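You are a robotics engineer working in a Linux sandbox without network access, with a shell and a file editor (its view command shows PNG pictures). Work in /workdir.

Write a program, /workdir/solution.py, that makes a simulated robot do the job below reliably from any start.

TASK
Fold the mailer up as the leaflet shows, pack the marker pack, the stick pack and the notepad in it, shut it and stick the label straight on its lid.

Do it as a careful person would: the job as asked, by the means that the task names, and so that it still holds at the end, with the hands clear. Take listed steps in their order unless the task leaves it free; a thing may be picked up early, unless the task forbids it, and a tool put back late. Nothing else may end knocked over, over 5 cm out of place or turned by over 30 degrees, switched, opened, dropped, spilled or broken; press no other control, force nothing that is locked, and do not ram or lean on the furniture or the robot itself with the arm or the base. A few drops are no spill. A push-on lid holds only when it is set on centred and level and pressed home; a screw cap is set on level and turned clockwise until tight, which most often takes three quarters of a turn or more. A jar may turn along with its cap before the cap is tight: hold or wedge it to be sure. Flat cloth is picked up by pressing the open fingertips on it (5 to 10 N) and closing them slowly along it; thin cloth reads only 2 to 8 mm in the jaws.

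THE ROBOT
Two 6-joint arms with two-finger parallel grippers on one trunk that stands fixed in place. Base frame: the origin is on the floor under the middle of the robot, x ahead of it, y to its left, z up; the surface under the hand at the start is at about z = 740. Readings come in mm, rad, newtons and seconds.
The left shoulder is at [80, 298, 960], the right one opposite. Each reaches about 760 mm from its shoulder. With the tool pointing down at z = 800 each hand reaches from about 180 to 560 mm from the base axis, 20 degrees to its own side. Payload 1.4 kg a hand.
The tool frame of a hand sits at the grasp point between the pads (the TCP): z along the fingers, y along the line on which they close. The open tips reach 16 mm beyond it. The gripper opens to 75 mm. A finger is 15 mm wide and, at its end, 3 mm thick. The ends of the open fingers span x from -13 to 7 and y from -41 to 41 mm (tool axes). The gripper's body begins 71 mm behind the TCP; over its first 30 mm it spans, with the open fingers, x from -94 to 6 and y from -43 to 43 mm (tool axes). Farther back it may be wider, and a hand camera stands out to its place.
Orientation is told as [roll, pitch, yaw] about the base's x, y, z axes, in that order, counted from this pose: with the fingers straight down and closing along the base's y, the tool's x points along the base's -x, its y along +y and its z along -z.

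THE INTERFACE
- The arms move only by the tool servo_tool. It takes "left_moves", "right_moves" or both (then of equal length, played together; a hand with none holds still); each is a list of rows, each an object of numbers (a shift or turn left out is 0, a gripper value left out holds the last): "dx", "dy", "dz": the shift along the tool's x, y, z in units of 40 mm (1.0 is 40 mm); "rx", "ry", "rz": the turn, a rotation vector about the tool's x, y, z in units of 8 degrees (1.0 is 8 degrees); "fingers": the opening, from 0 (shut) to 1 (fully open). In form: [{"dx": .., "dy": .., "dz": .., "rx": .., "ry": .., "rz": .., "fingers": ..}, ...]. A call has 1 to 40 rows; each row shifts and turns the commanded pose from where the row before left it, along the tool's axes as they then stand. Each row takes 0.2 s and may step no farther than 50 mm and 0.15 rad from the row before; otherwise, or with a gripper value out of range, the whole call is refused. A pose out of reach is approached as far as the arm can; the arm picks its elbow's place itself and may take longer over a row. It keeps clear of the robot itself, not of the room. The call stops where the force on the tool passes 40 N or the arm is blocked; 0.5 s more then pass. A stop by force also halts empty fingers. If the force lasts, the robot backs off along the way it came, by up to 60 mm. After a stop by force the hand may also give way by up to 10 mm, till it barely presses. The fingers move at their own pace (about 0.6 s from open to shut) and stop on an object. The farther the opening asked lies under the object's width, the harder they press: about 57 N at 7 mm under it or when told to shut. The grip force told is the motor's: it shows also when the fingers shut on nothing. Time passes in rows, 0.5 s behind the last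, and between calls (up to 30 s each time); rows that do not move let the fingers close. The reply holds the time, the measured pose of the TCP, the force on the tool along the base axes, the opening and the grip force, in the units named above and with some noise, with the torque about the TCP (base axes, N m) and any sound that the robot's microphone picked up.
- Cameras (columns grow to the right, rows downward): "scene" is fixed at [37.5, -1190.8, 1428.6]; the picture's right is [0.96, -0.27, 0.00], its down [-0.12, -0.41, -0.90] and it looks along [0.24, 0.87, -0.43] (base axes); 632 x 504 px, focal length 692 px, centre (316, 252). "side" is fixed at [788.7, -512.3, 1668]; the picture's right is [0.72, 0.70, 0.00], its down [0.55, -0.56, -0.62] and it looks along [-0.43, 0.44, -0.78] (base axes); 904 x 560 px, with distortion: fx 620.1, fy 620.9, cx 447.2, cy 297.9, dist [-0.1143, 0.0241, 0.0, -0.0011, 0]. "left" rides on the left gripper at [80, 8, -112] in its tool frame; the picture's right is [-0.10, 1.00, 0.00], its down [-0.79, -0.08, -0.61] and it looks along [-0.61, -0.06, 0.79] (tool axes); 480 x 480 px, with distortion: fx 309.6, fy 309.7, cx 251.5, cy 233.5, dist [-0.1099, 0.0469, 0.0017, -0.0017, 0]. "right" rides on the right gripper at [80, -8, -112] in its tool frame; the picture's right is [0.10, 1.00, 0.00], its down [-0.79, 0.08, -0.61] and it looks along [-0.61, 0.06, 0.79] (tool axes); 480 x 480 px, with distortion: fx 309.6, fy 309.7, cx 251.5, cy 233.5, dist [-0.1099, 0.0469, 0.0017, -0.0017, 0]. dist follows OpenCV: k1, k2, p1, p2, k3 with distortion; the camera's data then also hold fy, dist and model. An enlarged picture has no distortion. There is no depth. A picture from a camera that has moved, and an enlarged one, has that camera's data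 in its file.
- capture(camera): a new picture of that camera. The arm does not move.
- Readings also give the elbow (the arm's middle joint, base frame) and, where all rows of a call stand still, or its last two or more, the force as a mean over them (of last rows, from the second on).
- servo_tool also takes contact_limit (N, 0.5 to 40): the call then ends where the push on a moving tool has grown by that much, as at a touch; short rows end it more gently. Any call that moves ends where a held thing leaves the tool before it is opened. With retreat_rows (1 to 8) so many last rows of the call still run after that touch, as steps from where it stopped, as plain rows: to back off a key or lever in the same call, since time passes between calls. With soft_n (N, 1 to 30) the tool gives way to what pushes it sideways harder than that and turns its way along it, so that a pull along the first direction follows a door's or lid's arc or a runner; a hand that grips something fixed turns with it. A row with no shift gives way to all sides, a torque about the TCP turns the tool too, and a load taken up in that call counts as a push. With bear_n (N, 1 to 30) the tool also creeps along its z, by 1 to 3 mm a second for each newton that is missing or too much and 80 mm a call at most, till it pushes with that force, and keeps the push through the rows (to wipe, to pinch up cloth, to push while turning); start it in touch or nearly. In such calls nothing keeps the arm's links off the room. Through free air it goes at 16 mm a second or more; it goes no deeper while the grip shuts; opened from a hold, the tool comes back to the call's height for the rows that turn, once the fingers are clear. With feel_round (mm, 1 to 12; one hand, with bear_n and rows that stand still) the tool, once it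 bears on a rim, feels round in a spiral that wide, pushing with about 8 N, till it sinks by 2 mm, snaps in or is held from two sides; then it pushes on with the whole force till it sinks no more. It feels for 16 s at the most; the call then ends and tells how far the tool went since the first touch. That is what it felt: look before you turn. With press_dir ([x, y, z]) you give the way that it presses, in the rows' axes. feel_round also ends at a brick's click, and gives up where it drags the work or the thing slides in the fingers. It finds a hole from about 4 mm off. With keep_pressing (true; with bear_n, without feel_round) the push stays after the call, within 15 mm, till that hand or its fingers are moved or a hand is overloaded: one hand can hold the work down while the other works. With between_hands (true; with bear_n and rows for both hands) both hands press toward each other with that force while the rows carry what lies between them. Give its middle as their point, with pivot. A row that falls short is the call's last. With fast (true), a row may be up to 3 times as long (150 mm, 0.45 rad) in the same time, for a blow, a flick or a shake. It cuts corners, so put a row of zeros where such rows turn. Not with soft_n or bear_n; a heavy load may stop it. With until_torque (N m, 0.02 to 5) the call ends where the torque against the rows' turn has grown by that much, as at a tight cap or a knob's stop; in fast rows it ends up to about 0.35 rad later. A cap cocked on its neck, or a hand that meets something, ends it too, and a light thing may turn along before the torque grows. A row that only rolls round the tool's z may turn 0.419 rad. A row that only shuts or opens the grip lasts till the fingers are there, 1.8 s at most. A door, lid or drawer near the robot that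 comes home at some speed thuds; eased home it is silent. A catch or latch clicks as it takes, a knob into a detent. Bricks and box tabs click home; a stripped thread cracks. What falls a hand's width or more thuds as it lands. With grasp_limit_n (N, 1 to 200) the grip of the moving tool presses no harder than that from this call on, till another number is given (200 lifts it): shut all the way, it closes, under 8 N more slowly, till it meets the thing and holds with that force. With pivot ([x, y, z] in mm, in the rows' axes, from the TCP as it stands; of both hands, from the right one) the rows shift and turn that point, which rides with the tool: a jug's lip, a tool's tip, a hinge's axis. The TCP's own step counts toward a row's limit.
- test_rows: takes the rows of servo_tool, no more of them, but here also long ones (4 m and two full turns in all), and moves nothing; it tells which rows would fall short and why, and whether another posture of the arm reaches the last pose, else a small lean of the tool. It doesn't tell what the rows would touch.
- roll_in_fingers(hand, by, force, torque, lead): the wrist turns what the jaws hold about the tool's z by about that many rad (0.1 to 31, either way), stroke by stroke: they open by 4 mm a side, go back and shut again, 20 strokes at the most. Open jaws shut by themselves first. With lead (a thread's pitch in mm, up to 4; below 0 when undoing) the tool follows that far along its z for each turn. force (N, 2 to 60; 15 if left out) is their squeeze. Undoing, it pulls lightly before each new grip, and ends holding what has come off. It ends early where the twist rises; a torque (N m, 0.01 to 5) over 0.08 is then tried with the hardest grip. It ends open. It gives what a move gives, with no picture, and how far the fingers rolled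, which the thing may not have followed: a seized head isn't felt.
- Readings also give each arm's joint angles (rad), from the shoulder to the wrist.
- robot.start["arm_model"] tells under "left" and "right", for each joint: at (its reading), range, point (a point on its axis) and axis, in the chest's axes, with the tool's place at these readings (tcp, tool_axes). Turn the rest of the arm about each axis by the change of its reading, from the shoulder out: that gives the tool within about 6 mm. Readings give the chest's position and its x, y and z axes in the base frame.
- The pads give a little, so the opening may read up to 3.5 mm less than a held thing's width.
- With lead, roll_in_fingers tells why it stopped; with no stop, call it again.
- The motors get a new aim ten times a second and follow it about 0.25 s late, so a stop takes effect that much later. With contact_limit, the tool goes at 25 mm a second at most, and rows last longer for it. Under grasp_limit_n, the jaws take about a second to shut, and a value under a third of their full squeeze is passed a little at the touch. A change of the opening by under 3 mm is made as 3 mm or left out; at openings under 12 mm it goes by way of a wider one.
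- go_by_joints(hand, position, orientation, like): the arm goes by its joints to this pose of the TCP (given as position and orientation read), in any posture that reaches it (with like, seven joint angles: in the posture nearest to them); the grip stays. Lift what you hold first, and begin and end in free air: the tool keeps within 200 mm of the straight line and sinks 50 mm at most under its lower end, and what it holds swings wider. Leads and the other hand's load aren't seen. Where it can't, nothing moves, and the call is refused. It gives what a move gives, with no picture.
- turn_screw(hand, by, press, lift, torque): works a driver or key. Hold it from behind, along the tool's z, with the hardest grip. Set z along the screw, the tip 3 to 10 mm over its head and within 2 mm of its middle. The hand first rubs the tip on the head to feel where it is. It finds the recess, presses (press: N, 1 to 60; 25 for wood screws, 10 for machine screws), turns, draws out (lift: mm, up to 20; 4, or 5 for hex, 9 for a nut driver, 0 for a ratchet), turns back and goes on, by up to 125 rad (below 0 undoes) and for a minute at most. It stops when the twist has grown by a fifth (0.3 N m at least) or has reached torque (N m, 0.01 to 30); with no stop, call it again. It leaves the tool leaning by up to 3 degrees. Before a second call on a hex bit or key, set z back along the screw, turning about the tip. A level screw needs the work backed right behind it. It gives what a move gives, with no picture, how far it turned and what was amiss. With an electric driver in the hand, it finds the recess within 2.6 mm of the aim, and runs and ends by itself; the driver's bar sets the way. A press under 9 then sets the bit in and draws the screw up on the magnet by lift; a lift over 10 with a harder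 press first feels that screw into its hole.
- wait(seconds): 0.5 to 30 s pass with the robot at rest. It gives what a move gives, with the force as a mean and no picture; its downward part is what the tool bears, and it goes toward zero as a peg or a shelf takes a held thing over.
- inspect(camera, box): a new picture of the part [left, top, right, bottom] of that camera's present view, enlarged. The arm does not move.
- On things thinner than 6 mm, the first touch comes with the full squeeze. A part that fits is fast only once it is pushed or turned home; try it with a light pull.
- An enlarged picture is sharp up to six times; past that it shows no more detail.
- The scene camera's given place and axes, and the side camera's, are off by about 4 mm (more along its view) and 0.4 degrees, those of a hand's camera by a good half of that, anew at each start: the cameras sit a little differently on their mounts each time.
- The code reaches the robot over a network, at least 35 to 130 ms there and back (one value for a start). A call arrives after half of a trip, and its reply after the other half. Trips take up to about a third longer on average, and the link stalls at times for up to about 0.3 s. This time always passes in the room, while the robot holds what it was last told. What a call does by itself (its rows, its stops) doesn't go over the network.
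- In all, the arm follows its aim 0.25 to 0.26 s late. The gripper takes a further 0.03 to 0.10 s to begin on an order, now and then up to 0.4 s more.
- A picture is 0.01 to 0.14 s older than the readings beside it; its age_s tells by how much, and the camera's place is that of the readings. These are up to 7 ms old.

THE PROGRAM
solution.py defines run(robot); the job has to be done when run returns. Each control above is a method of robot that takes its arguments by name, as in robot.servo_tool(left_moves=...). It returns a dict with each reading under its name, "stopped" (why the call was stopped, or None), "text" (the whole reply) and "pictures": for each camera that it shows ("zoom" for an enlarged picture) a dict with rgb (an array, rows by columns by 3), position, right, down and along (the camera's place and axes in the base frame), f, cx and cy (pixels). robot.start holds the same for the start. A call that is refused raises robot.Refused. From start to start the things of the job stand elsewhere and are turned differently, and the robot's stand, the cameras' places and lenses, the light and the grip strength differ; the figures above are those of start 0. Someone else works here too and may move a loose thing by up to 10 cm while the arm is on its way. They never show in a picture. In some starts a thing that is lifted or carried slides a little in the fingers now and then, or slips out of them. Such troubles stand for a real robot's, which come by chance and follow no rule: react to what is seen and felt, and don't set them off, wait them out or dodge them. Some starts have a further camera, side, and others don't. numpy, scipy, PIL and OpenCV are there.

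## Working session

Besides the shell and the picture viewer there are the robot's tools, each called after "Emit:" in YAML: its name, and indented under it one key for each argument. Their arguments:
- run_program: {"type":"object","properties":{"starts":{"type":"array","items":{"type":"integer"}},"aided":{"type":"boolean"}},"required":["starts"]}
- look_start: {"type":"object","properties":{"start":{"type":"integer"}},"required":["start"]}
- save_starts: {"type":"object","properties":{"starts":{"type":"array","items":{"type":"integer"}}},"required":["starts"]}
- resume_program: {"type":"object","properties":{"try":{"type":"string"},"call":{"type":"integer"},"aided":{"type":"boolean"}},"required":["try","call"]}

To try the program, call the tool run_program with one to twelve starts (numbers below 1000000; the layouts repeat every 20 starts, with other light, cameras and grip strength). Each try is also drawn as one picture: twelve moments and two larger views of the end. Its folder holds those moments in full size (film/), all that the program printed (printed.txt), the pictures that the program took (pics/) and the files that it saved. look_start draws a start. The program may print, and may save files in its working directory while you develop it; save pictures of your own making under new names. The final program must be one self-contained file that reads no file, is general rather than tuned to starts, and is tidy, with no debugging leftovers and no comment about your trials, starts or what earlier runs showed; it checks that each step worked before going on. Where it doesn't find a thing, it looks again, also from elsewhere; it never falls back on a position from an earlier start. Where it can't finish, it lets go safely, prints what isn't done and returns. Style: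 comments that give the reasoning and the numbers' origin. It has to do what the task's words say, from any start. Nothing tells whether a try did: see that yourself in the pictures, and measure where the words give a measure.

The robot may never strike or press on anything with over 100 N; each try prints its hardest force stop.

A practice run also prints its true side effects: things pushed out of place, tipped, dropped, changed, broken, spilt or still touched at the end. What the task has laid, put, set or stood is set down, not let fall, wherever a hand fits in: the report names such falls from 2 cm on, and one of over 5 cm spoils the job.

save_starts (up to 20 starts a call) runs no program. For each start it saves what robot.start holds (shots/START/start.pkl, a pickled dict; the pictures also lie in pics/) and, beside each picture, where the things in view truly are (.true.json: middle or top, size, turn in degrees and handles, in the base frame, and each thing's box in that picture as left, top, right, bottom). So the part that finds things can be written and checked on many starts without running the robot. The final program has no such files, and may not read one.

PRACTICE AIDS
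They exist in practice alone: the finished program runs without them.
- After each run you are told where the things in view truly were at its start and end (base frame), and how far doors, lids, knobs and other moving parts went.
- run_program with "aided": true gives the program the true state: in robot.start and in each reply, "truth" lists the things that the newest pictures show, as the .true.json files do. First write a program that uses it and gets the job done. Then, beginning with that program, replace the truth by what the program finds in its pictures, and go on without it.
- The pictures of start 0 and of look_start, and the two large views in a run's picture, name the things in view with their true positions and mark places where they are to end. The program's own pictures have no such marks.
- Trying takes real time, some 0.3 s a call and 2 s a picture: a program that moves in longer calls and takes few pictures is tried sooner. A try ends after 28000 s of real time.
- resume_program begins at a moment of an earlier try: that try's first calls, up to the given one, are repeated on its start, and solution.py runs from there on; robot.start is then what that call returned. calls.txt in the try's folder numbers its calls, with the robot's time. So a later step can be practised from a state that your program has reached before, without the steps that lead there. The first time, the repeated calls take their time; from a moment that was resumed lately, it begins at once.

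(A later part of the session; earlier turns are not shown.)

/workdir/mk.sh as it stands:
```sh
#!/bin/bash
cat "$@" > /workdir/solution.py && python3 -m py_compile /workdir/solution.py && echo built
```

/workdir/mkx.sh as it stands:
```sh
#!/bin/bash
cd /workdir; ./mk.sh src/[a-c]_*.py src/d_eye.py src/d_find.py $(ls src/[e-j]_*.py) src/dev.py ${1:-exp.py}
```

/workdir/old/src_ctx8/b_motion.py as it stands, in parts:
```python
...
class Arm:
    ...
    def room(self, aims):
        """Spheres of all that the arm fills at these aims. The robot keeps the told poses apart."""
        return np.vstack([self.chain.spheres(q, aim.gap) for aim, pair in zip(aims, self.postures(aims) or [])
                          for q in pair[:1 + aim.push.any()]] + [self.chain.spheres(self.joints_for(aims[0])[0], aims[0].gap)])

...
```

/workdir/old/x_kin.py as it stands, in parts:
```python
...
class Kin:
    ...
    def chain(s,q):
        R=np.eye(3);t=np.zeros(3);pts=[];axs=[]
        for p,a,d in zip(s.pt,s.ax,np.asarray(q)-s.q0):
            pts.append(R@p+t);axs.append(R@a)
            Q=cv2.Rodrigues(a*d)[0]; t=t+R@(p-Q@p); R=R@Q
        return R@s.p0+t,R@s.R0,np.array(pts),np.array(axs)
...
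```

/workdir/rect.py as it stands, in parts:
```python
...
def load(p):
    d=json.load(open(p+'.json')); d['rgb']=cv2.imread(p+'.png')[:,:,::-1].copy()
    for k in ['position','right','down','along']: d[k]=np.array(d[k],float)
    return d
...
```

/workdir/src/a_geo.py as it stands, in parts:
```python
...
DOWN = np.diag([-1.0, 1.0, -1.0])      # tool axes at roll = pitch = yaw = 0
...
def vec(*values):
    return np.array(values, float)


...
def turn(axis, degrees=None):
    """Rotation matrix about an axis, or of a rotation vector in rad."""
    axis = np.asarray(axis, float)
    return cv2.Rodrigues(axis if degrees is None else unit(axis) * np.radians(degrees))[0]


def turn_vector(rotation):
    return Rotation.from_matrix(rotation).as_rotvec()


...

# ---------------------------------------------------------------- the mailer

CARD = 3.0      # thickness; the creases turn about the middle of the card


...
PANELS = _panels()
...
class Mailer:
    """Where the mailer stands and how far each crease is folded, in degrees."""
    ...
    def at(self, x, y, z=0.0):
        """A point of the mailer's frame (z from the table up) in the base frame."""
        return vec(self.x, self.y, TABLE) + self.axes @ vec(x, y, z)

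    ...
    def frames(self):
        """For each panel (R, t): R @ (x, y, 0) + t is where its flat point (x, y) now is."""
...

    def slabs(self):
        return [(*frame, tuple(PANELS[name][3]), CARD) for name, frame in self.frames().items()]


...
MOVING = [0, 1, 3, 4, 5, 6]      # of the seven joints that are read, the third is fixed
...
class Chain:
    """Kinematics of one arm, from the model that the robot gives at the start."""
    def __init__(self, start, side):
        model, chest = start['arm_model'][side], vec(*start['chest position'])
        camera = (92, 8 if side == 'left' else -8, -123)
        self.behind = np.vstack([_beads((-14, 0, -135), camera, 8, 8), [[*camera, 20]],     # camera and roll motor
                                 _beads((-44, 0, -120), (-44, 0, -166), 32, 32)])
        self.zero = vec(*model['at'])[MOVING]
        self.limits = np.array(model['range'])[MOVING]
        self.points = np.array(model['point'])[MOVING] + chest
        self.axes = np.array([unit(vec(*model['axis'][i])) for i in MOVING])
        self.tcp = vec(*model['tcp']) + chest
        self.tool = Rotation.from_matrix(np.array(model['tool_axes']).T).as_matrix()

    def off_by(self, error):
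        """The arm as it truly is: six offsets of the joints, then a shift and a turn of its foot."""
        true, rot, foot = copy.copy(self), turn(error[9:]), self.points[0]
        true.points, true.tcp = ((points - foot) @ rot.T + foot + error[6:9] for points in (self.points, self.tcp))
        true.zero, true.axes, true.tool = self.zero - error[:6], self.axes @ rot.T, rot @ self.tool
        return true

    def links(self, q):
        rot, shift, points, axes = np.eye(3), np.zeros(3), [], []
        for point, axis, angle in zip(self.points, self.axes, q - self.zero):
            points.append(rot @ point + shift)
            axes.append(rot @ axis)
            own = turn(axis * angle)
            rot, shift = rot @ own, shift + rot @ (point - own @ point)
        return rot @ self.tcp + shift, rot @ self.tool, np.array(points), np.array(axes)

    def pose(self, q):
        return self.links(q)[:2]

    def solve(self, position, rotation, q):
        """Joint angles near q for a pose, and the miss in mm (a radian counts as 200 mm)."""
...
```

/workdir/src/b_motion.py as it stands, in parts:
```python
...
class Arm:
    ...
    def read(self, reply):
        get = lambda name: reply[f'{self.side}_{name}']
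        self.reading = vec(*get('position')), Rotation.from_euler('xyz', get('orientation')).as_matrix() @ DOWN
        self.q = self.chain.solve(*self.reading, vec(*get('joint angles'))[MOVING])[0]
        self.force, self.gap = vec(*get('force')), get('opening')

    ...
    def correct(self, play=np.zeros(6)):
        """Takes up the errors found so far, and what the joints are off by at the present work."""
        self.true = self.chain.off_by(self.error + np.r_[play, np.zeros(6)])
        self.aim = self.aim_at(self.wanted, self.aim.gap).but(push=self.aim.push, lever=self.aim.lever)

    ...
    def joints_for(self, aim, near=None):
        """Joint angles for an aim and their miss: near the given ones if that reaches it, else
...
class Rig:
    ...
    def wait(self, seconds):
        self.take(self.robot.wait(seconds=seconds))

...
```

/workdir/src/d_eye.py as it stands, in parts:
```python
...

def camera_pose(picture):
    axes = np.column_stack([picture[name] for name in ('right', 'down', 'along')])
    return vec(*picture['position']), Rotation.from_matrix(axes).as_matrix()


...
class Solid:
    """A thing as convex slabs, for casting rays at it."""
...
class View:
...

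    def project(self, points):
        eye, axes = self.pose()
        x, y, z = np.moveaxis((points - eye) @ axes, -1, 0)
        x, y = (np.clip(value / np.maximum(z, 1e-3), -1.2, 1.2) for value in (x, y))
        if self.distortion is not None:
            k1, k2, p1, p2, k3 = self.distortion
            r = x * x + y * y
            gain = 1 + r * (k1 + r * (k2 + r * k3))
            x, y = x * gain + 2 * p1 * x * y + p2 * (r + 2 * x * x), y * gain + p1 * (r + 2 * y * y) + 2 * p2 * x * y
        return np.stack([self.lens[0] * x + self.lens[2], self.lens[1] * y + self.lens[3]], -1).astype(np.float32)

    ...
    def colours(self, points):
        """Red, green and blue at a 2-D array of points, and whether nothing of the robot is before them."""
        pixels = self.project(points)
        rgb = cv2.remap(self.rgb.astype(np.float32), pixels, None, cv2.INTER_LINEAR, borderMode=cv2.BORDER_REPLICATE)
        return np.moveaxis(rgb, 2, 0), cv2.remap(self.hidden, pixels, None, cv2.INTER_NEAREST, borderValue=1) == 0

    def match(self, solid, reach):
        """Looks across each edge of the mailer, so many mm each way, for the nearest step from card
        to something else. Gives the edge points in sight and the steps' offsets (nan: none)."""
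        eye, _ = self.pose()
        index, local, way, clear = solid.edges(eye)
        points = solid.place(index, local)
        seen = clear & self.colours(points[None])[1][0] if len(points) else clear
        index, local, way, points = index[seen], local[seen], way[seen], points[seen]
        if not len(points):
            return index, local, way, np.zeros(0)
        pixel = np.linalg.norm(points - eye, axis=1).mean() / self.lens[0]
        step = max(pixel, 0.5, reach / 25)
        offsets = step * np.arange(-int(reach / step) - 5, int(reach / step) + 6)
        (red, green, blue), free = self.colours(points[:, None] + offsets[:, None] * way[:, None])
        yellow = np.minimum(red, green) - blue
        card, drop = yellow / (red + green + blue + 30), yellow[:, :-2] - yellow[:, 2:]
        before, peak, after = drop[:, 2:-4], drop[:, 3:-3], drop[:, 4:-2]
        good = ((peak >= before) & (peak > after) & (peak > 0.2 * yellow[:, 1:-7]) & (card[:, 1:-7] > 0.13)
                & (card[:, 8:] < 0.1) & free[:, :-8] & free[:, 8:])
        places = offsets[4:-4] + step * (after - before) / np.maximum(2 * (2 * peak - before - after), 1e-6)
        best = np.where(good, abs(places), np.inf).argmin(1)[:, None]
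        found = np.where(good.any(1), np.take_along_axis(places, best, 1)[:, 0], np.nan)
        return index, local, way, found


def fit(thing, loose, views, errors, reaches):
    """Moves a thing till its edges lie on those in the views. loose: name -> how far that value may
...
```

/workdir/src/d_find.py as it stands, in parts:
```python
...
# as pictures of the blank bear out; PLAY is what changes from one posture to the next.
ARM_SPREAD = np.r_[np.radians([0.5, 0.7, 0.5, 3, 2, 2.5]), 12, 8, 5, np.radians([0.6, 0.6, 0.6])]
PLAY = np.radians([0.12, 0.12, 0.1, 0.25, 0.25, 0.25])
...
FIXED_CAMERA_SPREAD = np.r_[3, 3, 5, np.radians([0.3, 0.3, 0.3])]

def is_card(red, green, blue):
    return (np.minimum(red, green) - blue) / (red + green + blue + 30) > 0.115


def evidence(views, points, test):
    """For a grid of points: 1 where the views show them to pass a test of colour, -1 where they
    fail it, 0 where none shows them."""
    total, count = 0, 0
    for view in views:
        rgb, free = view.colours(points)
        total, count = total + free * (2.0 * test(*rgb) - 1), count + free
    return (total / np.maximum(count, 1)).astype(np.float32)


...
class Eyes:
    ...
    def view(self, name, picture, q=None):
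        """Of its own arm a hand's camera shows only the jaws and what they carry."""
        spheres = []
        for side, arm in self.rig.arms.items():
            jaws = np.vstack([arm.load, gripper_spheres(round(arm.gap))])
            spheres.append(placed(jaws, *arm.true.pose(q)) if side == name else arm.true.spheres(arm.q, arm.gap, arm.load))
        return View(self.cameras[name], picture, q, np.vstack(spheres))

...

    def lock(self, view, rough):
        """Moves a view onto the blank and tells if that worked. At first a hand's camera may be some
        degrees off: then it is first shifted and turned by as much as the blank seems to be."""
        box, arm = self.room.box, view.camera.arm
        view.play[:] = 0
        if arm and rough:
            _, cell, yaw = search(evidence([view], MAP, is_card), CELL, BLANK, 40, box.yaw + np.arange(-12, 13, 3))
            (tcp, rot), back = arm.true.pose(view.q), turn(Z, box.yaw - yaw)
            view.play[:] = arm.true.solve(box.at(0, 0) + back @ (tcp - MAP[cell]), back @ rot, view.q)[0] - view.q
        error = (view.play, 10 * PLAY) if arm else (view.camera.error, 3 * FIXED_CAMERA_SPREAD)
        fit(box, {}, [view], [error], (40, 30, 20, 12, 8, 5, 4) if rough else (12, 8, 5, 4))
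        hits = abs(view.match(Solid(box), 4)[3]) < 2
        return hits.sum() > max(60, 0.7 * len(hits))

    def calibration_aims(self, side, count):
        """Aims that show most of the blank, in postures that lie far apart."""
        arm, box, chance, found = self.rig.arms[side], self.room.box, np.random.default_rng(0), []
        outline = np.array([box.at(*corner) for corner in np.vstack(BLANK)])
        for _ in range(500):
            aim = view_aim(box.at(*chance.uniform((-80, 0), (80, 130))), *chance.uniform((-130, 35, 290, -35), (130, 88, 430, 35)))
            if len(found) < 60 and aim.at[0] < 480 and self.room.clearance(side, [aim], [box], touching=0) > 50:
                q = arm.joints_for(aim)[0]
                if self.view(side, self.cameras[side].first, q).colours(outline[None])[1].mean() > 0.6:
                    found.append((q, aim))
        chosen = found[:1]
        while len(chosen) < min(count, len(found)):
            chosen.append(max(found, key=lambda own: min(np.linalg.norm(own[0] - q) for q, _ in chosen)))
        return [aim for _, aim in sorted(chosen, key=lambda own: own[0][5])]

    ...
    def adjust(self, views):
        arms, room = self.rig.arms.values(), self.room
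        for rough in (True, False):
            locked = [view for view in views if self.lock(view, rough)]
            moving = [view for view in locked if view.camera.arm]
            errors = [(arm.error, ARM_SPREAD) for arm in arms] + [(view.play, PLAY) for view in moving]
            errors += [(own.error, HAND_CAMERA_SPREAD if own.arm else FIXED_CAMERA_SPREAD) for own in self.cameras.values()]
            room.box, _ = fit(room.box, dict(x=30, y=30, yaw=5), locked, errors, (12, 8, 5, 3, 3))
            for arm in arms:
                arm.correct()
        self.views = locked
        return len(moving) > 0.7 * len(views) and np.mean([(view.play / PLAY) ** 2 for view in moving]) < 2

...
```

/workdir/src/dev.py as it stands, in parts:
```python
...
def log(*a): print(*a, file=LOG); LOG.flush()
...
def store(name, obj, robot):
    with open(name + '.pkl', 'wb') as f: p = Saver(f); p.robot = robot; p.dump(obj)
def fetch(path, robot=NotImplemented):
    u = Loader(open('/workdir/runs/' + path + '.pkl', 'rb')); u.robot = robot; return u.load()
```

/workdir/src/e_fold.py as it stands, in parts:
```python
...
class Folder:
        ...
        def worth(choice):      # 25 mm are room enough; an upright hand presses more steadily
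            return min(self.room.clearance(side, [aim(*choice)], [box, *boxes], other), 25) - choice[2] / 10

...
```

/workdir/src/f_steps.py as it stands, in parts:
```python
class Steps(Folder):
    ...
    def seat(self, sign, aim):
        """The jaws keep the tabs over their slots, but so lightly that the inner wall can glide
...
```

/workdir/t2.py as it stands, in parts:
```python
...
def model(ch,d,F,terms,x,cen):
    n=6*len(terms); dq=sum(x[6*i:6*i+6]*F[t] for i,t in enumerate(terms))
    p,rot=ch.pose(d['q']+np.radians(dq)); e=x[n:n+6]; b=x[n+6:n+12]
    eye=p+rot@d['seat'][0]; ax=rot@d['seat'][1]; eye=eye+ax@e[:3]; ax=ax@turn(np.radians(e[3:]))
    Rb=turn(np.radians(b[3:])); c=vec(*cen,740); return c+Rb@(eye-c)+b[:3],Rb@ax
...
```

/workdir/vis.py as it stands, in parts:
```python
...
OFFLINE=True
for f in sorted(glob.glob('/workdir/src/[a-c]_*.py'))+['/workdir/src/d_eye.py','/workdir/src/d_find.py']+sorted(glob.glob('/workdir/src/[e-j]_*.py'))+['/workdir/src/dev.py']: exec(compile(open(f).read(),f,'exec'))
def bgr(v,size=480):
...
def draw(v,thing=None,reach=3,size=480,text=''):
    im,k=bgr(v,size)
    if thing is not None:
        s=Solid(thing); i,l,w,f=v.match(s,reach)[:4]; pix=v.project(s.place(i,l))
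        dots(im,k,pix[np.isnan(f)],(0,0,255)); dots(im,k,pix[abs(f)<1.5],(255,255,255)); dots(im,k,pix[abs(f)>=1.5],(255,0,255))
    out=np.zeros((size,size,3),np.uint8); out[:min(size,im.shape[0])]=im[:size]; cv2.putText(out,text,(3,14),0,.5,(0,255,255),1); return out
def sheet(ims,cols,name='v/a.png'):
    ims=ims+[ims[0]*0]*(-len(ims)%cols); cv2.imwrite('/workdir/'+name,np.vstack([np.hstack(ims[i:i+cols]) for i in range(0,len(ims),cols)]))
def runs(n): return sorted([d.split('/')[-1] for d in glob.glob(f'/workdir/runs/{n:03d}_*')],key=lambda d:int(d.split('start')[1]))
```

View /workdir/v/a.png

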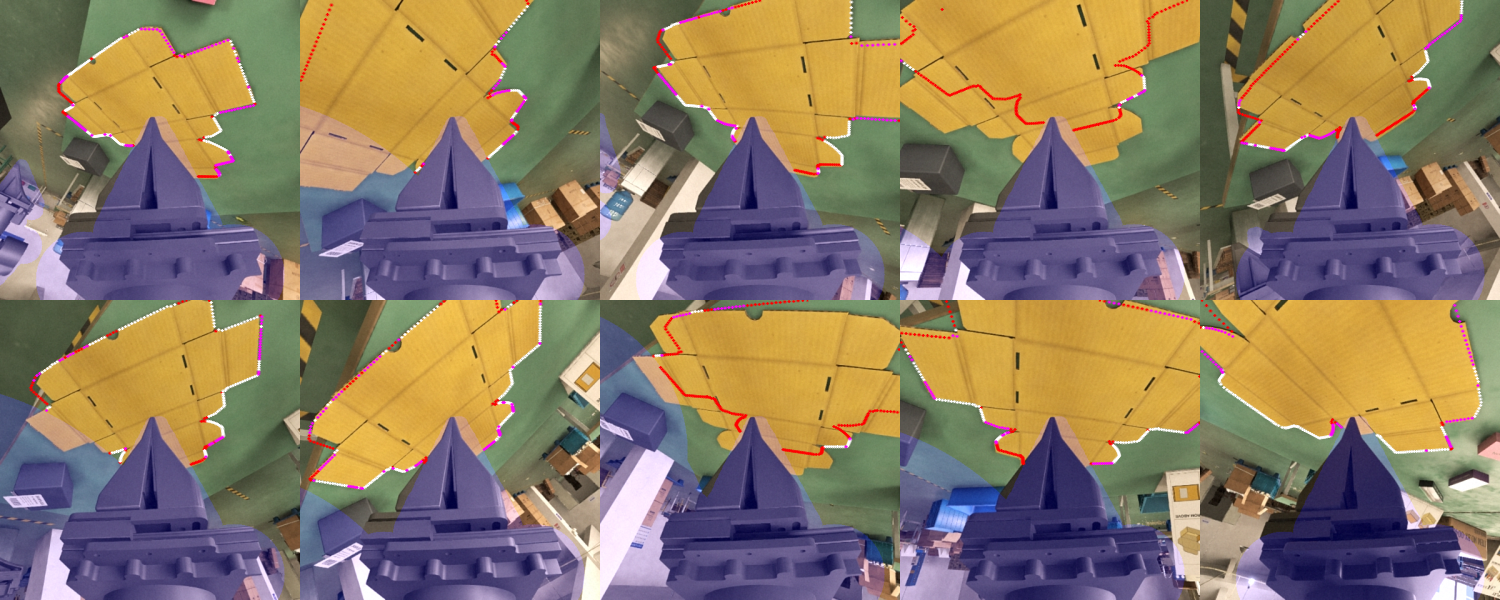

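```bash
cd /workdir; python3 - <<'EOF'
p='src/d_eye.py'; s=open(p).read()
s=s.replace('''def camera_pose(picture):''','''def is_card(red, green, blue):
    return (np.minimum(red, green) - blue) / (red + green + blue + 30) > 0.115


def camera_pose(picture):''')
s=s.replace('''    def project(self, points):
        eye, axes = self.pose()
        x, y, z = np.moveaxis((points - eye) @ axes, -1, 0)''','''    def project(self, points):
        eye, axes = self.pose()
        x, y, z = np.moveaxis((points - eye) @ axes, -1, 0)''')
s=s.replace('''    def match(self, solid, reach):''','''    @functools.cached_property
    def card_map(self):
        """The picture at a third of its size and without distortion: 1 for card, -1 for other
        things, 0 where the robot is."""
        (eye, axes), (fx, fy, cx, cy) = self.pose(), self.lens
        v, u = np.mgrid[:len(self.rgb):3, :self.rgb.shape[1]:3]
        rgb, free = self.colours(eye + np.stack([(u - cx) / fx, (v - cy) / fy, np.ones(u.shape)], -1) @ axes.T)
        return free * (2.0 * is_card(*rgb) - 1)

    def overlap(self, polygons):
        """How well these convex polygons cover the card in the picture, and nothing else."""
        (eye, axes), mask = self.pose(), np.zeros(self.card_map.shape, np.uint8)
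        for polygon in polygons:
            ahead = (polygon - eye) @ axes
            pixels = ahead[:, :2] / np.maximum(ahead[:, 2:], 20) * self.lens[:2] + self.lens[2:]
            cv2.fillConvexPoly(mask, np.int32(pixels * 16 / 3), 1, shift=4)
        return self.card_map[mask > 0].sum() / max((self.card_map > 0).sum(), 500)

    def match(self, solid, reach):''')
open(p,'w').write(s)
p='src/a_geo.py'; s=open(p).read()
s=s.replace('''    def slabs(self):
        return [(*frame''','''    def polygons(self):
        return [np.array(PANELS[name][3]) @ rot[:, :2].T + shift for name, (rot, shift) in self.frames().items()]

    def slabs(self):
        return [(*frame''')
s=s.replace('''

# ---------------------------------------------------------------- the mailer
''','''

def climb(worth, start, steps, halvings):
    """Goes from the start to ever better values, by steps along one axis that are halved at each top."""
    best, steps = (worth(start), start), np.diag(np.array(steps, float))
    for _ in range(halvings + 1):
        for _ in range(12):
            top = max(((worth(best[1] + step), best[1] + step) for step in (*steps, *-steps)), key=lambda own: own[0])
            if top[0] <= best[0]:
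                break
            best = top
        steps /= 2
    return best[1]


# ---------------------------------------------------------------- the mailer
''')
open(p,'w').write(s)
p='src/d_find.py'; s=open(p).read()
a=s.index('def is_card'); b=s.index('def evidence'); s=s[:a]+s[b:]
a=s.index('    def lock(self'); b=s.index('    def calibration_aims')
s=s[:a]+'''    def lock(self, view, reaches):
        """Moves a view onto the blank's outline and tells if that worked."""
        box, camera = self.room.box, view.camera
        view.play[:] = 0
        fit(box, {}, [view], [(view.play, 10 * PLAY) if camera.arm else (camera.error, 3 * FIXED_CAMERA_SPREAD)], reaches)
        hits = abs(view.match(Solid(box), 4)[3]) < 2
        return hits.sum() > max(60, 0.7 * len(hits))

'''+s[b:]
s=s.replace('''        for rough in (True, False):
            locked = [view for view in views if self.lock(view, rough)]
''','''        polygons = room.box.polygons()
        for arm in arms:        # most of an arm's error lies in its wrist
            def overlap(offsets):
                arm.error[3:6] = offsets
                return sum(view.overlap(polygons) for view in views if view.camera.arm is arm)
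            arm.error[3:6] = climb(overlap, arm.error[3:6].copy(), np.radians([4, 4, 4]), 2)
        for reaches in ((30, 20, 12, 12, 8, 5, 4), (12, 8, 5, 4)):
            locked = [view for view in views if self.lock(view, reaches)]
''')
open(p,'w').write(s)
EOF
cat > t1.py <<'EOF'
from vis import *
for r in runs(82):
    eyes,rec=fetch(r+'/rec'); T=rec[-1].truth
    for a in eyes.rig.arms.values(): a.error[:]=0; a.correct()
    for c in eyes.cameras.values(): c.error[:]=0
    eyes.room.box=Mailer(T.x+8,T.y-14,T.yaw+2); t=time.time(); V=[v for v in rec if v.tag=='cal']
    for v in V: v.play[:]=0
    l=eyes.lock; n=[]; eyes.lock=lambda v,r:(n.append(l(v,r)),n[-1])[1]
    ok=eyes.adjust(V); del eyes.lock; b=eyes.room.box
    print(r,ok,sum(n[:24]),len(eyes.views),vec(b.x-T.x,b.y-T.y,b.yaw-T.yaw),np.sqrt(np.mean([(v.play/PLAY)**2 for v in eyes.views if v.camera.arm],0)),'%.1fs'%(time.time()-t))
    for v in V:
        if abs(v.play/PLAY).max()>2.5: print(' ',v.name,v.n,v.play/PLAY,np.degrees(v.q))
    os.chdir('/workdir/runs/'+r); store('rec',(eyes,rec),NotImplemented); os.chdir('/workdir')
EOF
python3 t1.py
```

```text
082_start0 True 22 24 [-0.3 -0.2 -0.2] [0.5 0.3 0.2 0.6 0.6 0.5] 7.2s
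082_start3 False 13 13 [-4.6 -2.   0.2] [0.6 0.6 0.4 1.3 0.8 0.8] 5.7s
  left 12 [ 2.4  2.5 -0.1 -2.5  6.5  9.7] [ 12.9  40.6  59.4  73.9  60.8 -38.6]
  left 14 [-0.2 -1.9 -1.6 -2.8  0.8  0.2] [ 44.6  36.9  73.4  40.7 104.5 -19.4]
  left 16 [ 2.6 -0.3  0.   0.3 -4.5 -0.8] [24.  29.6 81.8 47.9 59.6 -6.5]
  left 20 [-23.3  16.7 -11.8  -2.3   0.2  -9.5] [ 62.   13.2 105.   34.2 113.8   3.9]
  left 22 [ 2.9 -4.7 -1.6  1.7 -4.9  2.9] [ 51.3  33.5  59.   71.2 100.   11.9]
  left 24 [ 3.8  8.8  5.6 -2.5  3.8 -5.6] [ 66.5  33.4  80.8  50.3 125.2  17.9]
  left 26 [-2.6  2.9 -2.3 -3.2  2.3  3.9] [ 38.9  18.9 102.2  25.5  76.6  19.7]
  left 28 [-0.3  3.4  2.7  3.8 -0.5 -1.4] [ 55.6  40.8  66.9  49.3 102.1  46.6]
  left 32 [ 6.1  3.2  1.4  5.9  2.5 -1.8] [ 61.   59.3  43.7  66.7 124.3 106.5]
082_start4 True 23 24 [ 1.6 -3.4  0.3] [0.5 1.  0.8 1.7 0.9 0.6] 7.0s
  right 35 [-1.3  0.7  0.4  0.6  2.6  1.6] [  22.7   31.5   77.6   57.7   57.4 -110.7]
  right 41 [ 0.5 -4.  -3.1 -6.6 -2.9 -0.6] [ 38.6  63.1  27.1  81.4  70.3 -44.3]
082_start13 True 21 24 [-2.8  3.8  0.4] [0.6 0.4 0.3 0.6 0.6 0.6] 6.9s
082_start14 True 24 24 [-4.2  0.2  0.1] [0.5 0.4 0.2 0.5 0.4 0.5] 7.2s
082_start19 True 23 24 [ 0.7  2.5 -0.2] [0.6 0.3 0.2 0.7 0.6 0.6] 7.4s
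```

```bash
cd /workdir; cat > t1.py <<'EOF'
from vis import *
for r,side,sel in (('082_start3','left',None),('082_start4','right',(39,41,43))):
  eyes,rec=fetch(r+'/rec'); T=rec[-1].truth
  arm=eyes.rig.arms[side]; print(np.degrees(arm.error[:6]),arm.error[6:9])
  if sel is None: arm.error[:]=0; arm.correct()
  box=eyes.room.box=T; ims=[]; P=box.polygons(); cam=eyes.cameras[side]
  for v in [v for v in rec if v.tag=='cal' and v.name==side and (sel is None or v.n in sel)]:
    v.play[:]=0; cam.error[:]=0
    def w(e): cam.error[:]=e; return v.overlap(P)
    cam.error[:]=climb(w,np.zeros(6),[20,20,20,.06,.06,.06],3)
    for k in range(2): fit(box,{},[v],[(cam.error,np.r_[50,50,50,.2,.2,.2])],(30,20,12,12,8,5,4))
    f=v.match(Solid(box),4)[3]; e=cam.error.copy(); eye,ax=v.pose(); ims.append(draw(v,box,4,300)); cam.error[:]=0; e0,a0=v.pose()
    print(v.n,len(f),(abs(f)<1.5).sum(),'dpos',eye-e0,'drot',np.degrees(turn_vector(ax@a0.T)),'q',np.degrees(v.q))
  if sel is None: sheet(ims,6)
EOF
python3 t1.py; python3 -c "
import pickle
for n in (3,19):
    s=pickle.load(open(f'/workdir/shots/{n}/start.pkl','rb')); print(s['pictures']['left']['f'],s['pictures']['left']['dist'],s['chest position'])"
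```

```text
[0. 0. 0. 0. 0. 0.] [0. 0. 0.]
12 279 255 dpos [12.3  2.   0.6] drot [2.7 6.2 0.5] q [ 12.9  40.6  59.4  73.9  60.8 -38.6]
14 114 101 dpos [21.6 11.4 -0.9] drot [ 5.4  5.  -1.1] q [ 44.6  36.9  73.4  40.7 104.5 -19.4]
16 246 217 dpos [16.3  6.3  2. ] drot [4.6 5.4 0.2] q [24.  29.6 81.8 47.9 59.6 -6.5]
18 190 170 dpos [  0.8  25.7 -21.4] drot [ 8.9  9.2 -0.2] q [40.1 57.9 22.9 71.1 88.1 -1.1]
20 246 201 dpos [32.5  1.6 18.2] drot [ 4.1  0.9 -0.2] q [ 62.   13.2 105.   34.2 113.8   3.9]
22 228 187 dpos [24.4 12.9  4. ] drot [ 5.8  3.1 -0.5] q [ 51.3  33.5  59.   71.2 100.   11.9]
24 247 208 dpos [27.1 15.5  5.8] drot [ 7.3  2.1 -0.5] q [ 66.5  33.4  80.8  50.3 125.2  17.9]
26 217 187 dpos [18.8 12.9 -1.7] drot [6.5 4.9 0.7] q [ 38.9  18.9 102.2  25.5  76.6  19.7]
28 211 177 dpos [23.3 16.8 -4.2] drot [ 6.3  3.  -0.5] q [ 55.6  40.8  66.9  49.3 102.1  46.6]
30 219 199 dpos [ 17.9  18.  -15.9] drot [ 6.8  4.  -0.3] q [ 52.4  32.6  85.1  35.8 111.8  88.4]
32 208 183 dpos [ 19.9  21.3 -15. ] drot [ 7.1  3.  -0. ] q [ 61.   59.3  43.7  66.7 124.3 106.5]
[ 0.2 -0.4 -0.1 -3.3  1.  -5. ] [-14.2   0.1   0.5]
39 252 231 dpos [-3.5  4.2 -0.1] drot [-0.5  0.4 -0.1] q [ 39.7  26.5  73.9  61.1  84.9 -54.1]
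41 207 176 dpos [ 0.   7.5 12.9] drot [ 1.7 -2.6 -0.3] q [ 38.6  63.1  27.1  81.4  70.3 -44.3]
43 244 208 dpos [-1.6  3.6  2.1] drot [-0.3  0.4 -0.4] q [52.8 11.2 98.1 45.9 86.3 -3.6]
309.6 [-0.1099  0.0469  0.0017 -0.0017  0.    ] [0.1, -0.1, 960.2]
309.6 [-0.1099  0.0469  0.0017 -0.0017  0.    ] [-0.1, -0.1, 960.0]
```

```bash
cd /workdir; cat > t1.py <<'EOF'
from vis import *
eyes,rec=fetch('082_start3/rec'); T=rec[-1].truth; side='left'
arm=eyes.rig.arms[side]; arm.error[:]=0; eyes.cameras[side].error[:]=0
box=eyes.room.box=Mailer(T.x+8,T.y-14,T.yaw+2); P=box.polygons(); V=[v for v in rec if v.tag=='cal' and v.name==side]
for v in V: v.play[:]=0
def overlap(o): arm.error[3:6]=o; return sum(v.overlap(P) for v in V)
o=climb(overlap,np.zeros(3),np.radians([4,4,4]),2); print(np.degrees(o),overlap(np.radians([7,0,0])),overlap(o)); ims=[]
for v in V:
    ok=eyes.lock(v,(30, 20, 12, 12, 8, 5, 4)); f=v.match(Solid(box),4)[3]; print(ok,len(f),(abs(f)<2).sum(),np.degrees(v.play)); ims.append(draw(v,box,4,300))
sheet(ims,6)
EOF
python3 t1.py
```

```text
[2. 3. 2.] 7.31770220255897 9.202370127813921
False 281 171 [ 0.9  3.5 -1.5 -1.7 -2.2  2.2]
False 129 48 [-0.6  1.7 -0.4  1.6 -1.4 -6.4]
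False 250 111 [ 0.6  3.6 -1.3 -1.9 -0.3  1.2]
False 202 22 [ 0.5  0.   0.1  0.8 -1.3 -0.4]
False 248 70 [-0.8  1.3 -0.7 -2.8 -0.3 -3.8]
False 223 141 [-2.5  3.6 -0.1 -2.5 -1.4 -4.5]
False 255 159 [-5.5  2.6 -2.4 -0.9 -4.3 -9.7]
False 213 94 [-2.3  6.4 -2.3 -2.1 -1.7 -3.8]
False 220 103 [-3.4  2.3 -0.7 -0.7 -3.5 -6.4]
False 222 99 [-3.4  3.  -1.1 -0.3 -3.6 -6.6]
False 200 132 [-2.9  2.  -0.1 -0.6 -1.6 -7.5]
```

```bash
cd /workdir; cat > t1.py <<'EOF'
from vis import *
A=[]
for r in runs(82):
    eyes,rec=fetch(r+'/rec')
    if r.endswith('t3'):
        V=[v for v in rec if v.tag=='cal']; a=eyes.rig.arms['left']; a.error[:]=0; a.error[3]=np.radians(7); a.error[6]=32
        for v in V: v.play[:]=0
        print(eyes.adjust(V),len(eyes.views),np.degrees(a.error[:6]),a.error[6:9],np.sqrt(np.mean([(v.play/PLAY)**2 for v in eyes.views if v.name=='left'],0)))
        os.chdir('/workdir/runs/'+r); store('rec',(eyes,rec),NotImplemented); os.chdir('/workdir')
    T=rec[-1].truth; b=eyes.room.box; back=turn(Z,T.yaw-b.yaw)
    for s,a in eyes.rig.arms.items():
        st=eyes.rig.robot.start; A.append((a,1 if s=='left' else -1,lambda p,T=T,b=b,back=back:T.at(0,0)+back@(p-b.at(0,0)),vec(*st[s+'_joint angles'])[MOVING]))
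def errs(f): return np.array([fix(a.true.pose(f(a,s,q0))[0])-a.chain.pose(f(a,s,q0))[0] for a,s,fix,q0 in A])
print('start pose',errs(lambda a,s,q0:q0).std(0),errs(lambda a,s,q0:q0).mean(0))
for x in (250,350,450):
    for y in (0,150,300):
        for z in (760,900):
            E=errs(lambda a,s,q0:a.chain.solve(vec(x,s*y,z),DOWN,q0)[0]); print(x,y,z,E.std(0),E.mean(0),end=' | ')
        print()
EOF
python3 t1.py
```

```text
True 22 [-0.1  0.2  0.1  6.1  1.1 -0.7] [18.9 -4.7 -0.9] [0.9 0.7 0.4 1.  1.3 1. ]
start pose [4.1 7.1 1.9] [0.7 0.1 0.6]
250 0 760 [4.4 8.8 1.4] [ 0.7  5.5 -2.2] | 250 0 900 [4.9 7.6 1.4] [ 0.8  5.1 -2.4] | 
250 150 760 [1.9 6.4 0.7] [-0.   3.8 -0.6] | 250 150 900 [2.4 5.3 0.7] [ 0.1  3.5 -0.9] | 
250 300 760 [1.6 2.7 0.9] [-0.2  0.2  0.9] | 250 300 900 [1.5 2.  0.9] [0.  0.1 0.6] | 
350 0 760 [3.1 7.8 1.3] [ 0.6  4.6 -2.2] | 350 0 900 [3.7 6.7 1.3] [ 0.7  4.2 -2.3] | 
350 150 760 [1.3 5.4 0.6] [ 0.   2.9 -0.6] | 350 150 900 [1.8 4.4 0.7] [ 0.2  2.6 -0.8] | 
350 300 760 [1.6 2.5 0.7] [-0.1  0.2  0.9] | 350 300 900 [1.6 1.5 0.7] [0.1 0.1 0.7] | 
450 0 760 [2.5 7.  1.5] [ 0.8  3.9 -2.2] | 450 0 900 [3.1 6.1 3.2] [ 0.9  3.6 -2.6] | 
450 150 760 [1.2 4.9 0.9] [ 0.2  2.3 -0.6] | 450 150 900 [1.7 3.9 0.9] [ 0.4  2.1 -0.7] | 
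450 300 760 [1.6 2.6 0.8] [0.  0.2 0.9] | 450 300 900 [1.6 1.4 0.9] [0.2 0.1 0.8] | 
```

```bash
cd /workdir; python3 - <<'EOF'
p='src/a_geo.py'; s=open(p).read()
a=s.index('    def off_by'); b=s.index('    def links')
s=s[:a]+'''    def off_by(self, error):
        """The arm as it truly is: six offsets of the joints, then a shift and a turn of the whole.
        Straight ahead of the shoulder the place of the tool reads right, whatever the offsets."""
        true, rot = copy.copy(self), turn(error[9:])
        shift = self.ahead + error[6:9] - error[:6] @ self.levers
        true.points, true.tcp = ((points - self.ahead) @ rot.T + shift for points in (self.points, self.tcp))
        true.zero, true.axes, true.tool = self.zero - error[:6], self.axes @ rot.T, rot @ self.tool
        return true

'''+s[b:]
s=s.replace("""        self.tool = Rotation.from_matrix(np.array(model['tool_axes']).T).as_matrix()
""","""        self.tool = Rotation.from_matrix(np.array(model['tool_axes']).T).as_matrix()
        self.ahead, _, points, axes = self.links(self.solve(vec(350, self.points[0, 1], 860), DOWN, self.zero)[0])
        self.levers = np.cross(axes, self.ahead - points)
""")
open(p,'w').write(s)
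p='src/d_find.py'; s=open(p).read()
s=s.replace("12, 8, 5, np.radians([0.6, 0.6, 0.6])]","2.5, 2.5, 2, np.radians([0.6, 0.5, 0.4])]")
open(p,'w').write(s)
EOF
cat > t1.py <<'EOF'
from vis import *
ims=[]
for r in runs(82):
    eyes,rec=fetch(r+'/rec'); T=rec[-1].truth
    for s,a in eyes.rig.arms.items(): a.chain=Chain(eyes.rig.robot.start,s); a.error[:]=0; a.correct()
    for c in eyes.cameras.values(): c.error[:]=0
    eyes.room.box=Mailer(T.x+8,T.y-14,T.yaw+2); t=time.time(); V=[v for v in rec if v.tag=='cal']
    for v in V: v.play[:]=0
    l=eyes.lock; n=[]; eyes.lock=lambda v,r:(n.append(l(v,r)),n[-1])[1]
    ok=eyes.adjust(V); del eyes.lock; b=eyes.room.box
    print(r,ok,sum(n[:24]),len(eyes.views),vec(b.x-T.x,b.y-T.y,b.yaw-T.yaw),np.sqrt(np.mean([(v.play/PLAY)**2 for v in eyes.views if v.camera.arm],0)),'%.1fs'%(time.time()-t),*[np.r_[a.error[6:9],np.degrees(a.error[9:])] for a in eyes.rig.arms.values()])
    for v in V:
        if abs(v.play/PLAY).max()>2.5: print(' ',v.name,v.n,v.play/PLAY,np.degrees(v.q)); v.play[:]=0; ims.append(draw(v,b,4,400,f'{r} {v.n}'))
    os.chdir('/workdir/runs/'+r); store('rec',(eyes,rec),NotImplemented); os.chdir('/workdir')
sheet(ims[:8],4)
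EOF
python3 t1.py
```

```text
082_start0 True 18 24 [-0.9  0.5 -0.2] [0.5 0.3 0.2 0.6 0.6 0.5] 6.8s [ 0.1  0.8  0.   0.5 -0.2  0.1] [-0.4 -1.4  0.7 -0.3 -0.  -0.1]
082_start3 True 21 22 [-0.7 -1.   0.1] [0.7 0.6 0.4 1.2 1.1 0.9] 7.1s [-2.   1.1 -0.7  0.6  0.6  0.1] [-0.8 -1.6 -0.6 -0.6  0.1 -0.2]
  left 12 [-0.9  0.7  0.3 -0.6 -0.3  2.6] [ 12.9  40.6  59.4  73.9  60.8 -38.6]
  left 14 [ 1.6  0.8  0.5  0.7 -2.6 -0.5] [ 44.6  36.9  73.4  40.7 104.5 -19.4]
  left 18 [ 3.4 -1.3 -1.4 -3.9 -2.2 -2.9] [40.1 57.9 22.9 71.1 88.1 -1.1]
  left 20 [-1.8  4.9  4.1  4.1  0.6 -1.7] [ 62.   13.2 105.   34.2 113.8   3.9]
  left 26 [-1.3  0.5  0.7  2.1  2.5  0.1] [ 38.9  18.9 102.2  25.5  76.6  19.7]
082_start4 True 19 24 [ 0.5 -0.6  0.3] [0.5 1.  0.8 1.7 0.9 0.6] 7.2s [ 0.4 -0.1  0.3  0.3  0.  -0.2] [-0.5 -1.5 -0.1 -0.4  0.   0.2]
  right 35 [-1.3  0.7  0.4  0.7  2.6  1.6] [  22.7   31.5   77.6   57.7   57.4 -110.7]
  right 41 [ 0.6 -4.1 -3.2 -6.7 -2.8 -0.6] [ 38.6  63.1  27.1  81.4  70.3 -44.3]
082_start13 True 19 24 [-0.4  0.7  0.4] [0.6 0.4 0.3 0.6 0.6 0.6] 7.4s [-0.7  2.3  0.7  1.  -0.3  0.1] [ 0.3  0.8 -0.2 -0.4 -0.1 -0.1]
082_start14 True 24 24 [-1.5  0.1  0.1] [0.5 0.4 0.2 0.5 0.4 0.5] 7.6s [-1.6  0.7  0.7  0.7 -0.6  0.2] [-0.6 -0.6  0.5 -0.8 -0.3  0. ]
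082_start19 True 22 24 [ 0.8  2.3 -0.2] [0.6 0.3 0.2 0.7 0.6 0.6] 7.5s [0.6 1.4 0.5 0.7 0.  0.2] [-0.5 -0.1  0.7 -0.5 -0.3  0.1]
```

View /workdir/v/a.png

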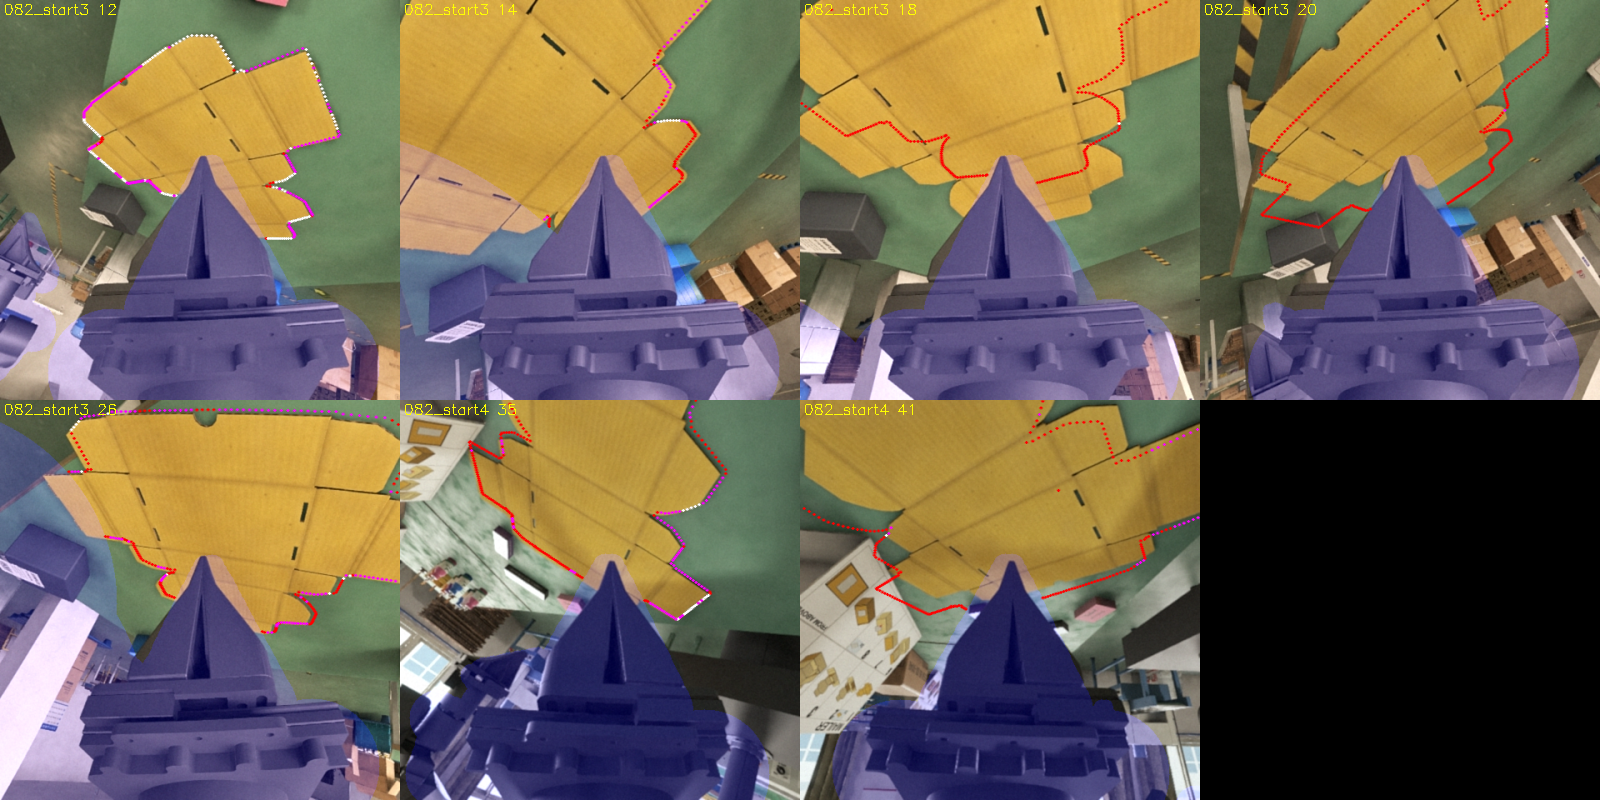

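```bash
cd /workdir; cat > t1.py <<'EOF'
from vis import *
for r,side,b in (('082_start3','left',(475,-85,-116)),('082_start4','right',(410,200,-140))):
    eyes,rec=fetch(r+'/rec')
    for a in eyes.rig.arms.values(): a.error[:]=0; a.correct()
    for c in eyes.cameras.values(): c.error[:]=0
    eyes.room.box=Mailer(*b); A=eyes.calibration_aims(side,11); arm=eyes.rig.arms[side]
    for a,v in zip(A,[v for v in rec if v.tag=='cal' and v.name==side]):
        p,rot=arm.chain.pose(v.q); print(v.n,np.degrees(v.q-arm.joints_for(a)[0]),p-a.tcp)
EOF
python3 t1.py; sed -n 14,24p runs/082_start3/calls.txt; cat runs/082_start3/pics/*left.json | grep -o '"age_s": [0-9.]*' | tr '\n' ' '; ls runs/082_start3/pics | grep png | head -20 | tr '\n' ' '
```

```text
12 [ 0.1 -0.2  0.8 -0.3 -0.2  0.2] [-2.3 -1.2 -1.3]
14 [ 20.4   7.2  -8.2  -6.6  45.1 -12.3] [ 29.3 -61.5 -15.5]
16 [-16.  -29.   59.6 -30.3 -28.4  -4.6] [-30.6  88.3 -20.9]
18 [ -8.6  44.4 -89.8  51.   -8.6   0. ] [131.6 -62.9  69.4]
20 [ 20.5 -28.7  46.7 -21.   33.6 -11.2] [-113.5   51.1   -7.7]
22 [-15.    0.1 -21.5  20.2 -25.1  -5.5] [39.4 29.  72.9]
24 [ 27.4  14.3 -21.4  24.8  49.   -1.4] [-57.2 -43.1  -2.9]
26 [ -3.2 -17.6  27.9 -16.4 -25.4  -8.2] [-74.3   9.6   8.1]
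28 [  6.2  -9.5  15.4  -4.8  -7.1 -12.2] [-83.1 -11.9   0.7]
30 [-0.  -0.1  0.1 -0.2  0.4  0.4] [1.3 0.4 0.5]
32 [-0.1 -0.2 -0.3  0.4 -0.1  0.3] [0.5 0.2 2.7]
35 [-0.   0.7 -1.   0.2 -0.3 -0.1] [3.  1.8 0. ]
37 [ 0.   1.3 -2.6  1.3 -0.3  0. ] [1.1 2.  0.4]
39 [-0.1  0.5 -0.8  0.2  0.4 -0. ] [ 3.  -0.3  0.3]
41 [-0.2  1.8 -2.7  1.6 -0.2  0.4] [ 0.5 -1.1 -3.3]
43 [-0.1  0.2 -0.1 -0.6  0.2 -0.1] [ 2.6  1.7 -0.6]
45 [-0.1 -0.1  0.4  0.   0.4  0.4] [-0.  -2.3 -1.4]
47 [ 0.1 -0.1  0.5 -0.8 -0.4 -0.3] [-1.1  1.9 -1.8]
49 [-0.2 -0.4  0.7 -0.1 -0.6  0.5] [-0.8 -1.1  0.1]
51 [ 0.   0.   0.2 -0.4  0.   0.5] [ 0.6  1.  -0.8]
53 [-0.3 -0.1  0.1  0.  -0.4 -0.3] [ 0.8 -1.1  0.1]
55 [-0.2  0.2 -0.3 -0.1  0.3 -0.2] [ 2.8 -0.1 -0.4]
14 19.0 s capture
15 21.3 s servo_tool
16 21.4 s capture
17 23.7 s servo_tool
18 23.8 s capture
19 26.9 s servo_tool
20 27.0 s capture
21 29.2 s servo_tool
22 29.3 s capture
23 30.9 s servo_tool
24 31.0 s capture
"age_s": 0.098 "age_s": 0.087 "age_s": 0.102 "age_s": 0.095 "age_s": 0.097 "age_s": 0.089 "age_s": 0.104 "age_s": 0.087 "age_s": 0.095 "age_s": 0.101 "age_s": 0.086 "age_s": 0.074 "age_s": 0.098 "age_s": 0.092 "age_s": 0.087 "age_s": 0.104 "age_s": 0.085 "age_s": 0.078 000_left.png 000_right.png 000_scene.png 000_side.png 004_scene.png 005_right.png 006_left.png 007_side.png 011_zoom.png 012_zoom.png 014_left.png 017_left.png 019_left.png 021_left.png 024_left.png 026_left.png 028_left.png 031_left.png 033_left.png 035_left.png 
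```

```bash
cd /workdir; cat > exp.py <<'EOF'
def run(robot):
    eyes,rec=fetch('082_start4/rec',robot); old=[v for v in rec if v.n==41][0]; arm=eyes.rig.arms['right']
    def cap(tag):
        p=robot.capture(camera='right')['pictures']['right']; pos,ax=camera_pose(p); rot=ax@eyes.cameras['right'].seat[1].T
        q=arm.chain.solve(pos-rot@eyes.cameras['right'].seat[0],rot,old.q)[0]; v=eyes.view('right',p,q); v.hidden=old.hidden
        ok=eyes.lock(v,(30,20,12,12,8,5,4)); log(tag,np.degrees(q-old.q),'diff',np.abs(p['rgb'].astype(int)-old.rgb).mean(),ok,np.degrees(v.play),p['age_s'])
    cap('at once'); r=robot.wait(seconds=1); log(np.degrees(vec(*r['right_joint angles'])[MOVING]),np.degrees(old.q),r['right_force']); cap('later')
    robot.servo_tool(right_moves=[dict(dz=.2),dict(dz=-.2)]); cap('wiggled')
EOF
./mkx.sh
```

```text
built
```

Emit:
resume_program:
  try: "082_start4"
  call: 41

```text
start 4: the program ran to its end; ended at 68 s after 5 calls; force stops 0; side effects: none; picture: runs/083_start4/film.png
truly, at the start (base frame, mm): mailer middle [413.0, 218.0, 741.0], turned -141.0 degrees; marker pack middle [323.0, 533.0, 750.0], turned -141.0 degrees; mailer inside top [415.0, 215.0, 743.0], turned -141.0 degrees; stick pack middle [453.0, 467.0, 750.0], turned -58.0 degrees; notepad middle [234.0, 398.0, 749.0], turned -104.0 degrees; label middle [385.0, -205.0, 815.0], turned -102.0 degrees; mailer right inner wall middle [252.0, 87.0, 741.0], turned to 0.0 degrees (shut 90.0, open 0.0); mailer right wall top middle [280.0, 109.0, 741.0], turned to 0.0 degrees (shut 90.0, open 0.0); mailer right outer wall middle [307.0, 132.0, 741.0], turned to 0.0 degrees (shut 90.0, open 0.0); mailer right back ear middle [373.0, 63.0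, 741.0], turned to 0.0 degrees (shut 90.0, open 0.0); mailer right front ear middle [253.0, 210.0, 741.0], turned to -0.0 degrees (shut 90.0, open 0.0); mailer right lid wing middle [445.0, -5.0, 741.0], turned to 0.0 degrees (shut 90.0, open 0.0); mailer back wall middle [474.0, 143.0, 741.0], turned to -0.0 degrees (shut 90.0, open 0.0); mailer lid middle [534.0, 70.0, 741.0], turned to 0.0 degrees (shut 90.0, open 0.0); label feeder middle [425.0, -214.0, 777.0], turned -102.0 degrees; mailer front wall middle [352.0, 292.0, 741.0], turned to 0.0 degrees (shut 90.0, open 0.0)
truly, at the end (base frame, mm): mailer middle [413.0, 218.0, 741.0], turned -141.0 degrees; marker pack middle [323.0, 533.0, 750.0], turned -141.0 degrees; mailer inside top [415.0, 215.0, 743.0], turned -141.0 degrees; stick pack middle [453.0, 467.0, 750.0], turned -58.0 degrees; notepad middle [234.0, 398.0, 749.0], turned -104.0 degrees; label middle [385.0, -205.0, 815.0], turned -102.0 degrees; mailer right lid wing middle [445.0, -5.0, 741.0], turned to 0.0 degrees (shut 90.0, open 0.0); mailer right back ear middle [373.0, 63.0, 741.0], turned to 0.0 degrees (shut 90.0, open 0.0); mailer back wall middle [474.0, 143.0, 741.0], turned to -0.0 degrees (shut 90.0, open 0.0); mailer lid middle [534.0, 70.0, 741.0], turned to 0.0 degrees (shut 90.0, open 0.0); mailer right outer wall middle [307.0, 132.0, 741.0], turned to 0.0 degrees (shut 90.0, open 0.0); mailer front wall middle [352.0, 292.0, 741.0], turned to 0.0 degrees (shut 90.0, open 0.0); mailer right wall top middle [280.0, 109.0, 741.0], turned to 0.0 degrees (shut 90.0, open 0.0); mailer tuck flap middle [592.0, -1.0, 741.0], turned to -0.0 degrees (shut 90.0, open 0.0); mailer right inner wall middle [252.0, 87.0, 741.0], turned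 to 0.0 degrees (shut 90.0, open 0.0); mailer right front ear middle [253.0, 210.0, 741.0], turned to -0.0 degrees (shut 90.0, open 0.0)
truly, parts that move: mailer right inner wall turns from 90 (shut) to 0 (open) degrees: 0 at the start, 0 to 0 on the way, 0 at the end; mailer right wall top turns from 90 (shut) to 0 (open) degrees: 0 at the start, 0 to 0 on the way, 0 at the end; mailer right outer wall turns from 90 (shut) to 0 (open) degrees: 0 at the start, 0 to 0 on the way, 0 at the end; mailer right back ear turns from 90 (shut) to 0 (open) degrees: 0 at the start, 0 to 0 on the way, 0 at the end; mailer right front ear turns from 90 (shut) to 0 (open) degrees: -0 at the start, -0 to -0 on the way, -0 at the end; mailer right lid wing turns from 90 (shut) to 0 (open) degrees: 0 at the start, 0 to 0 on the way, 0 at the end; mailer back wall turns from 90 (shut) to 0 (open) degrees: -0 at the start, -0 to -0 on the way, -0 at the end; mailer lid turns from 90 (shut) to 0 (open) degrees: 0 at the start, 0 to 0 on the way, 0 at the end
```

```bash
cd /workdir; cat $(ls -d runs/* | tail -1)/log.txt
```

```text
at once [ 0.  -0.1  0.3  0.4 -0.2  0.2] diff 14.980541087962964 True [ 0.1 -0.7  0.  -0.6  0.3 -0.1] 0.031
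[ 38.8  62.1  29.3  81.1  70.2 -43.9] [ 38.6  63.1  27.1  81.4  70.3 -44.3] [5.3, 4.1, 1.3]
later [ 0.  -0.4  1.   0.2 -0.2  0.2] diff 19.49051215277778 True [ 0.1 -0.   0.7  0.3  0.4 -0.3] 0.03
wiggled [-0.  -0.1  0.7 -0.  -0.2  0.3] diff 19.210964988425925 True [ 0.1 -0.1  0.7  0.3  0.4 -0.2] 0.026
```

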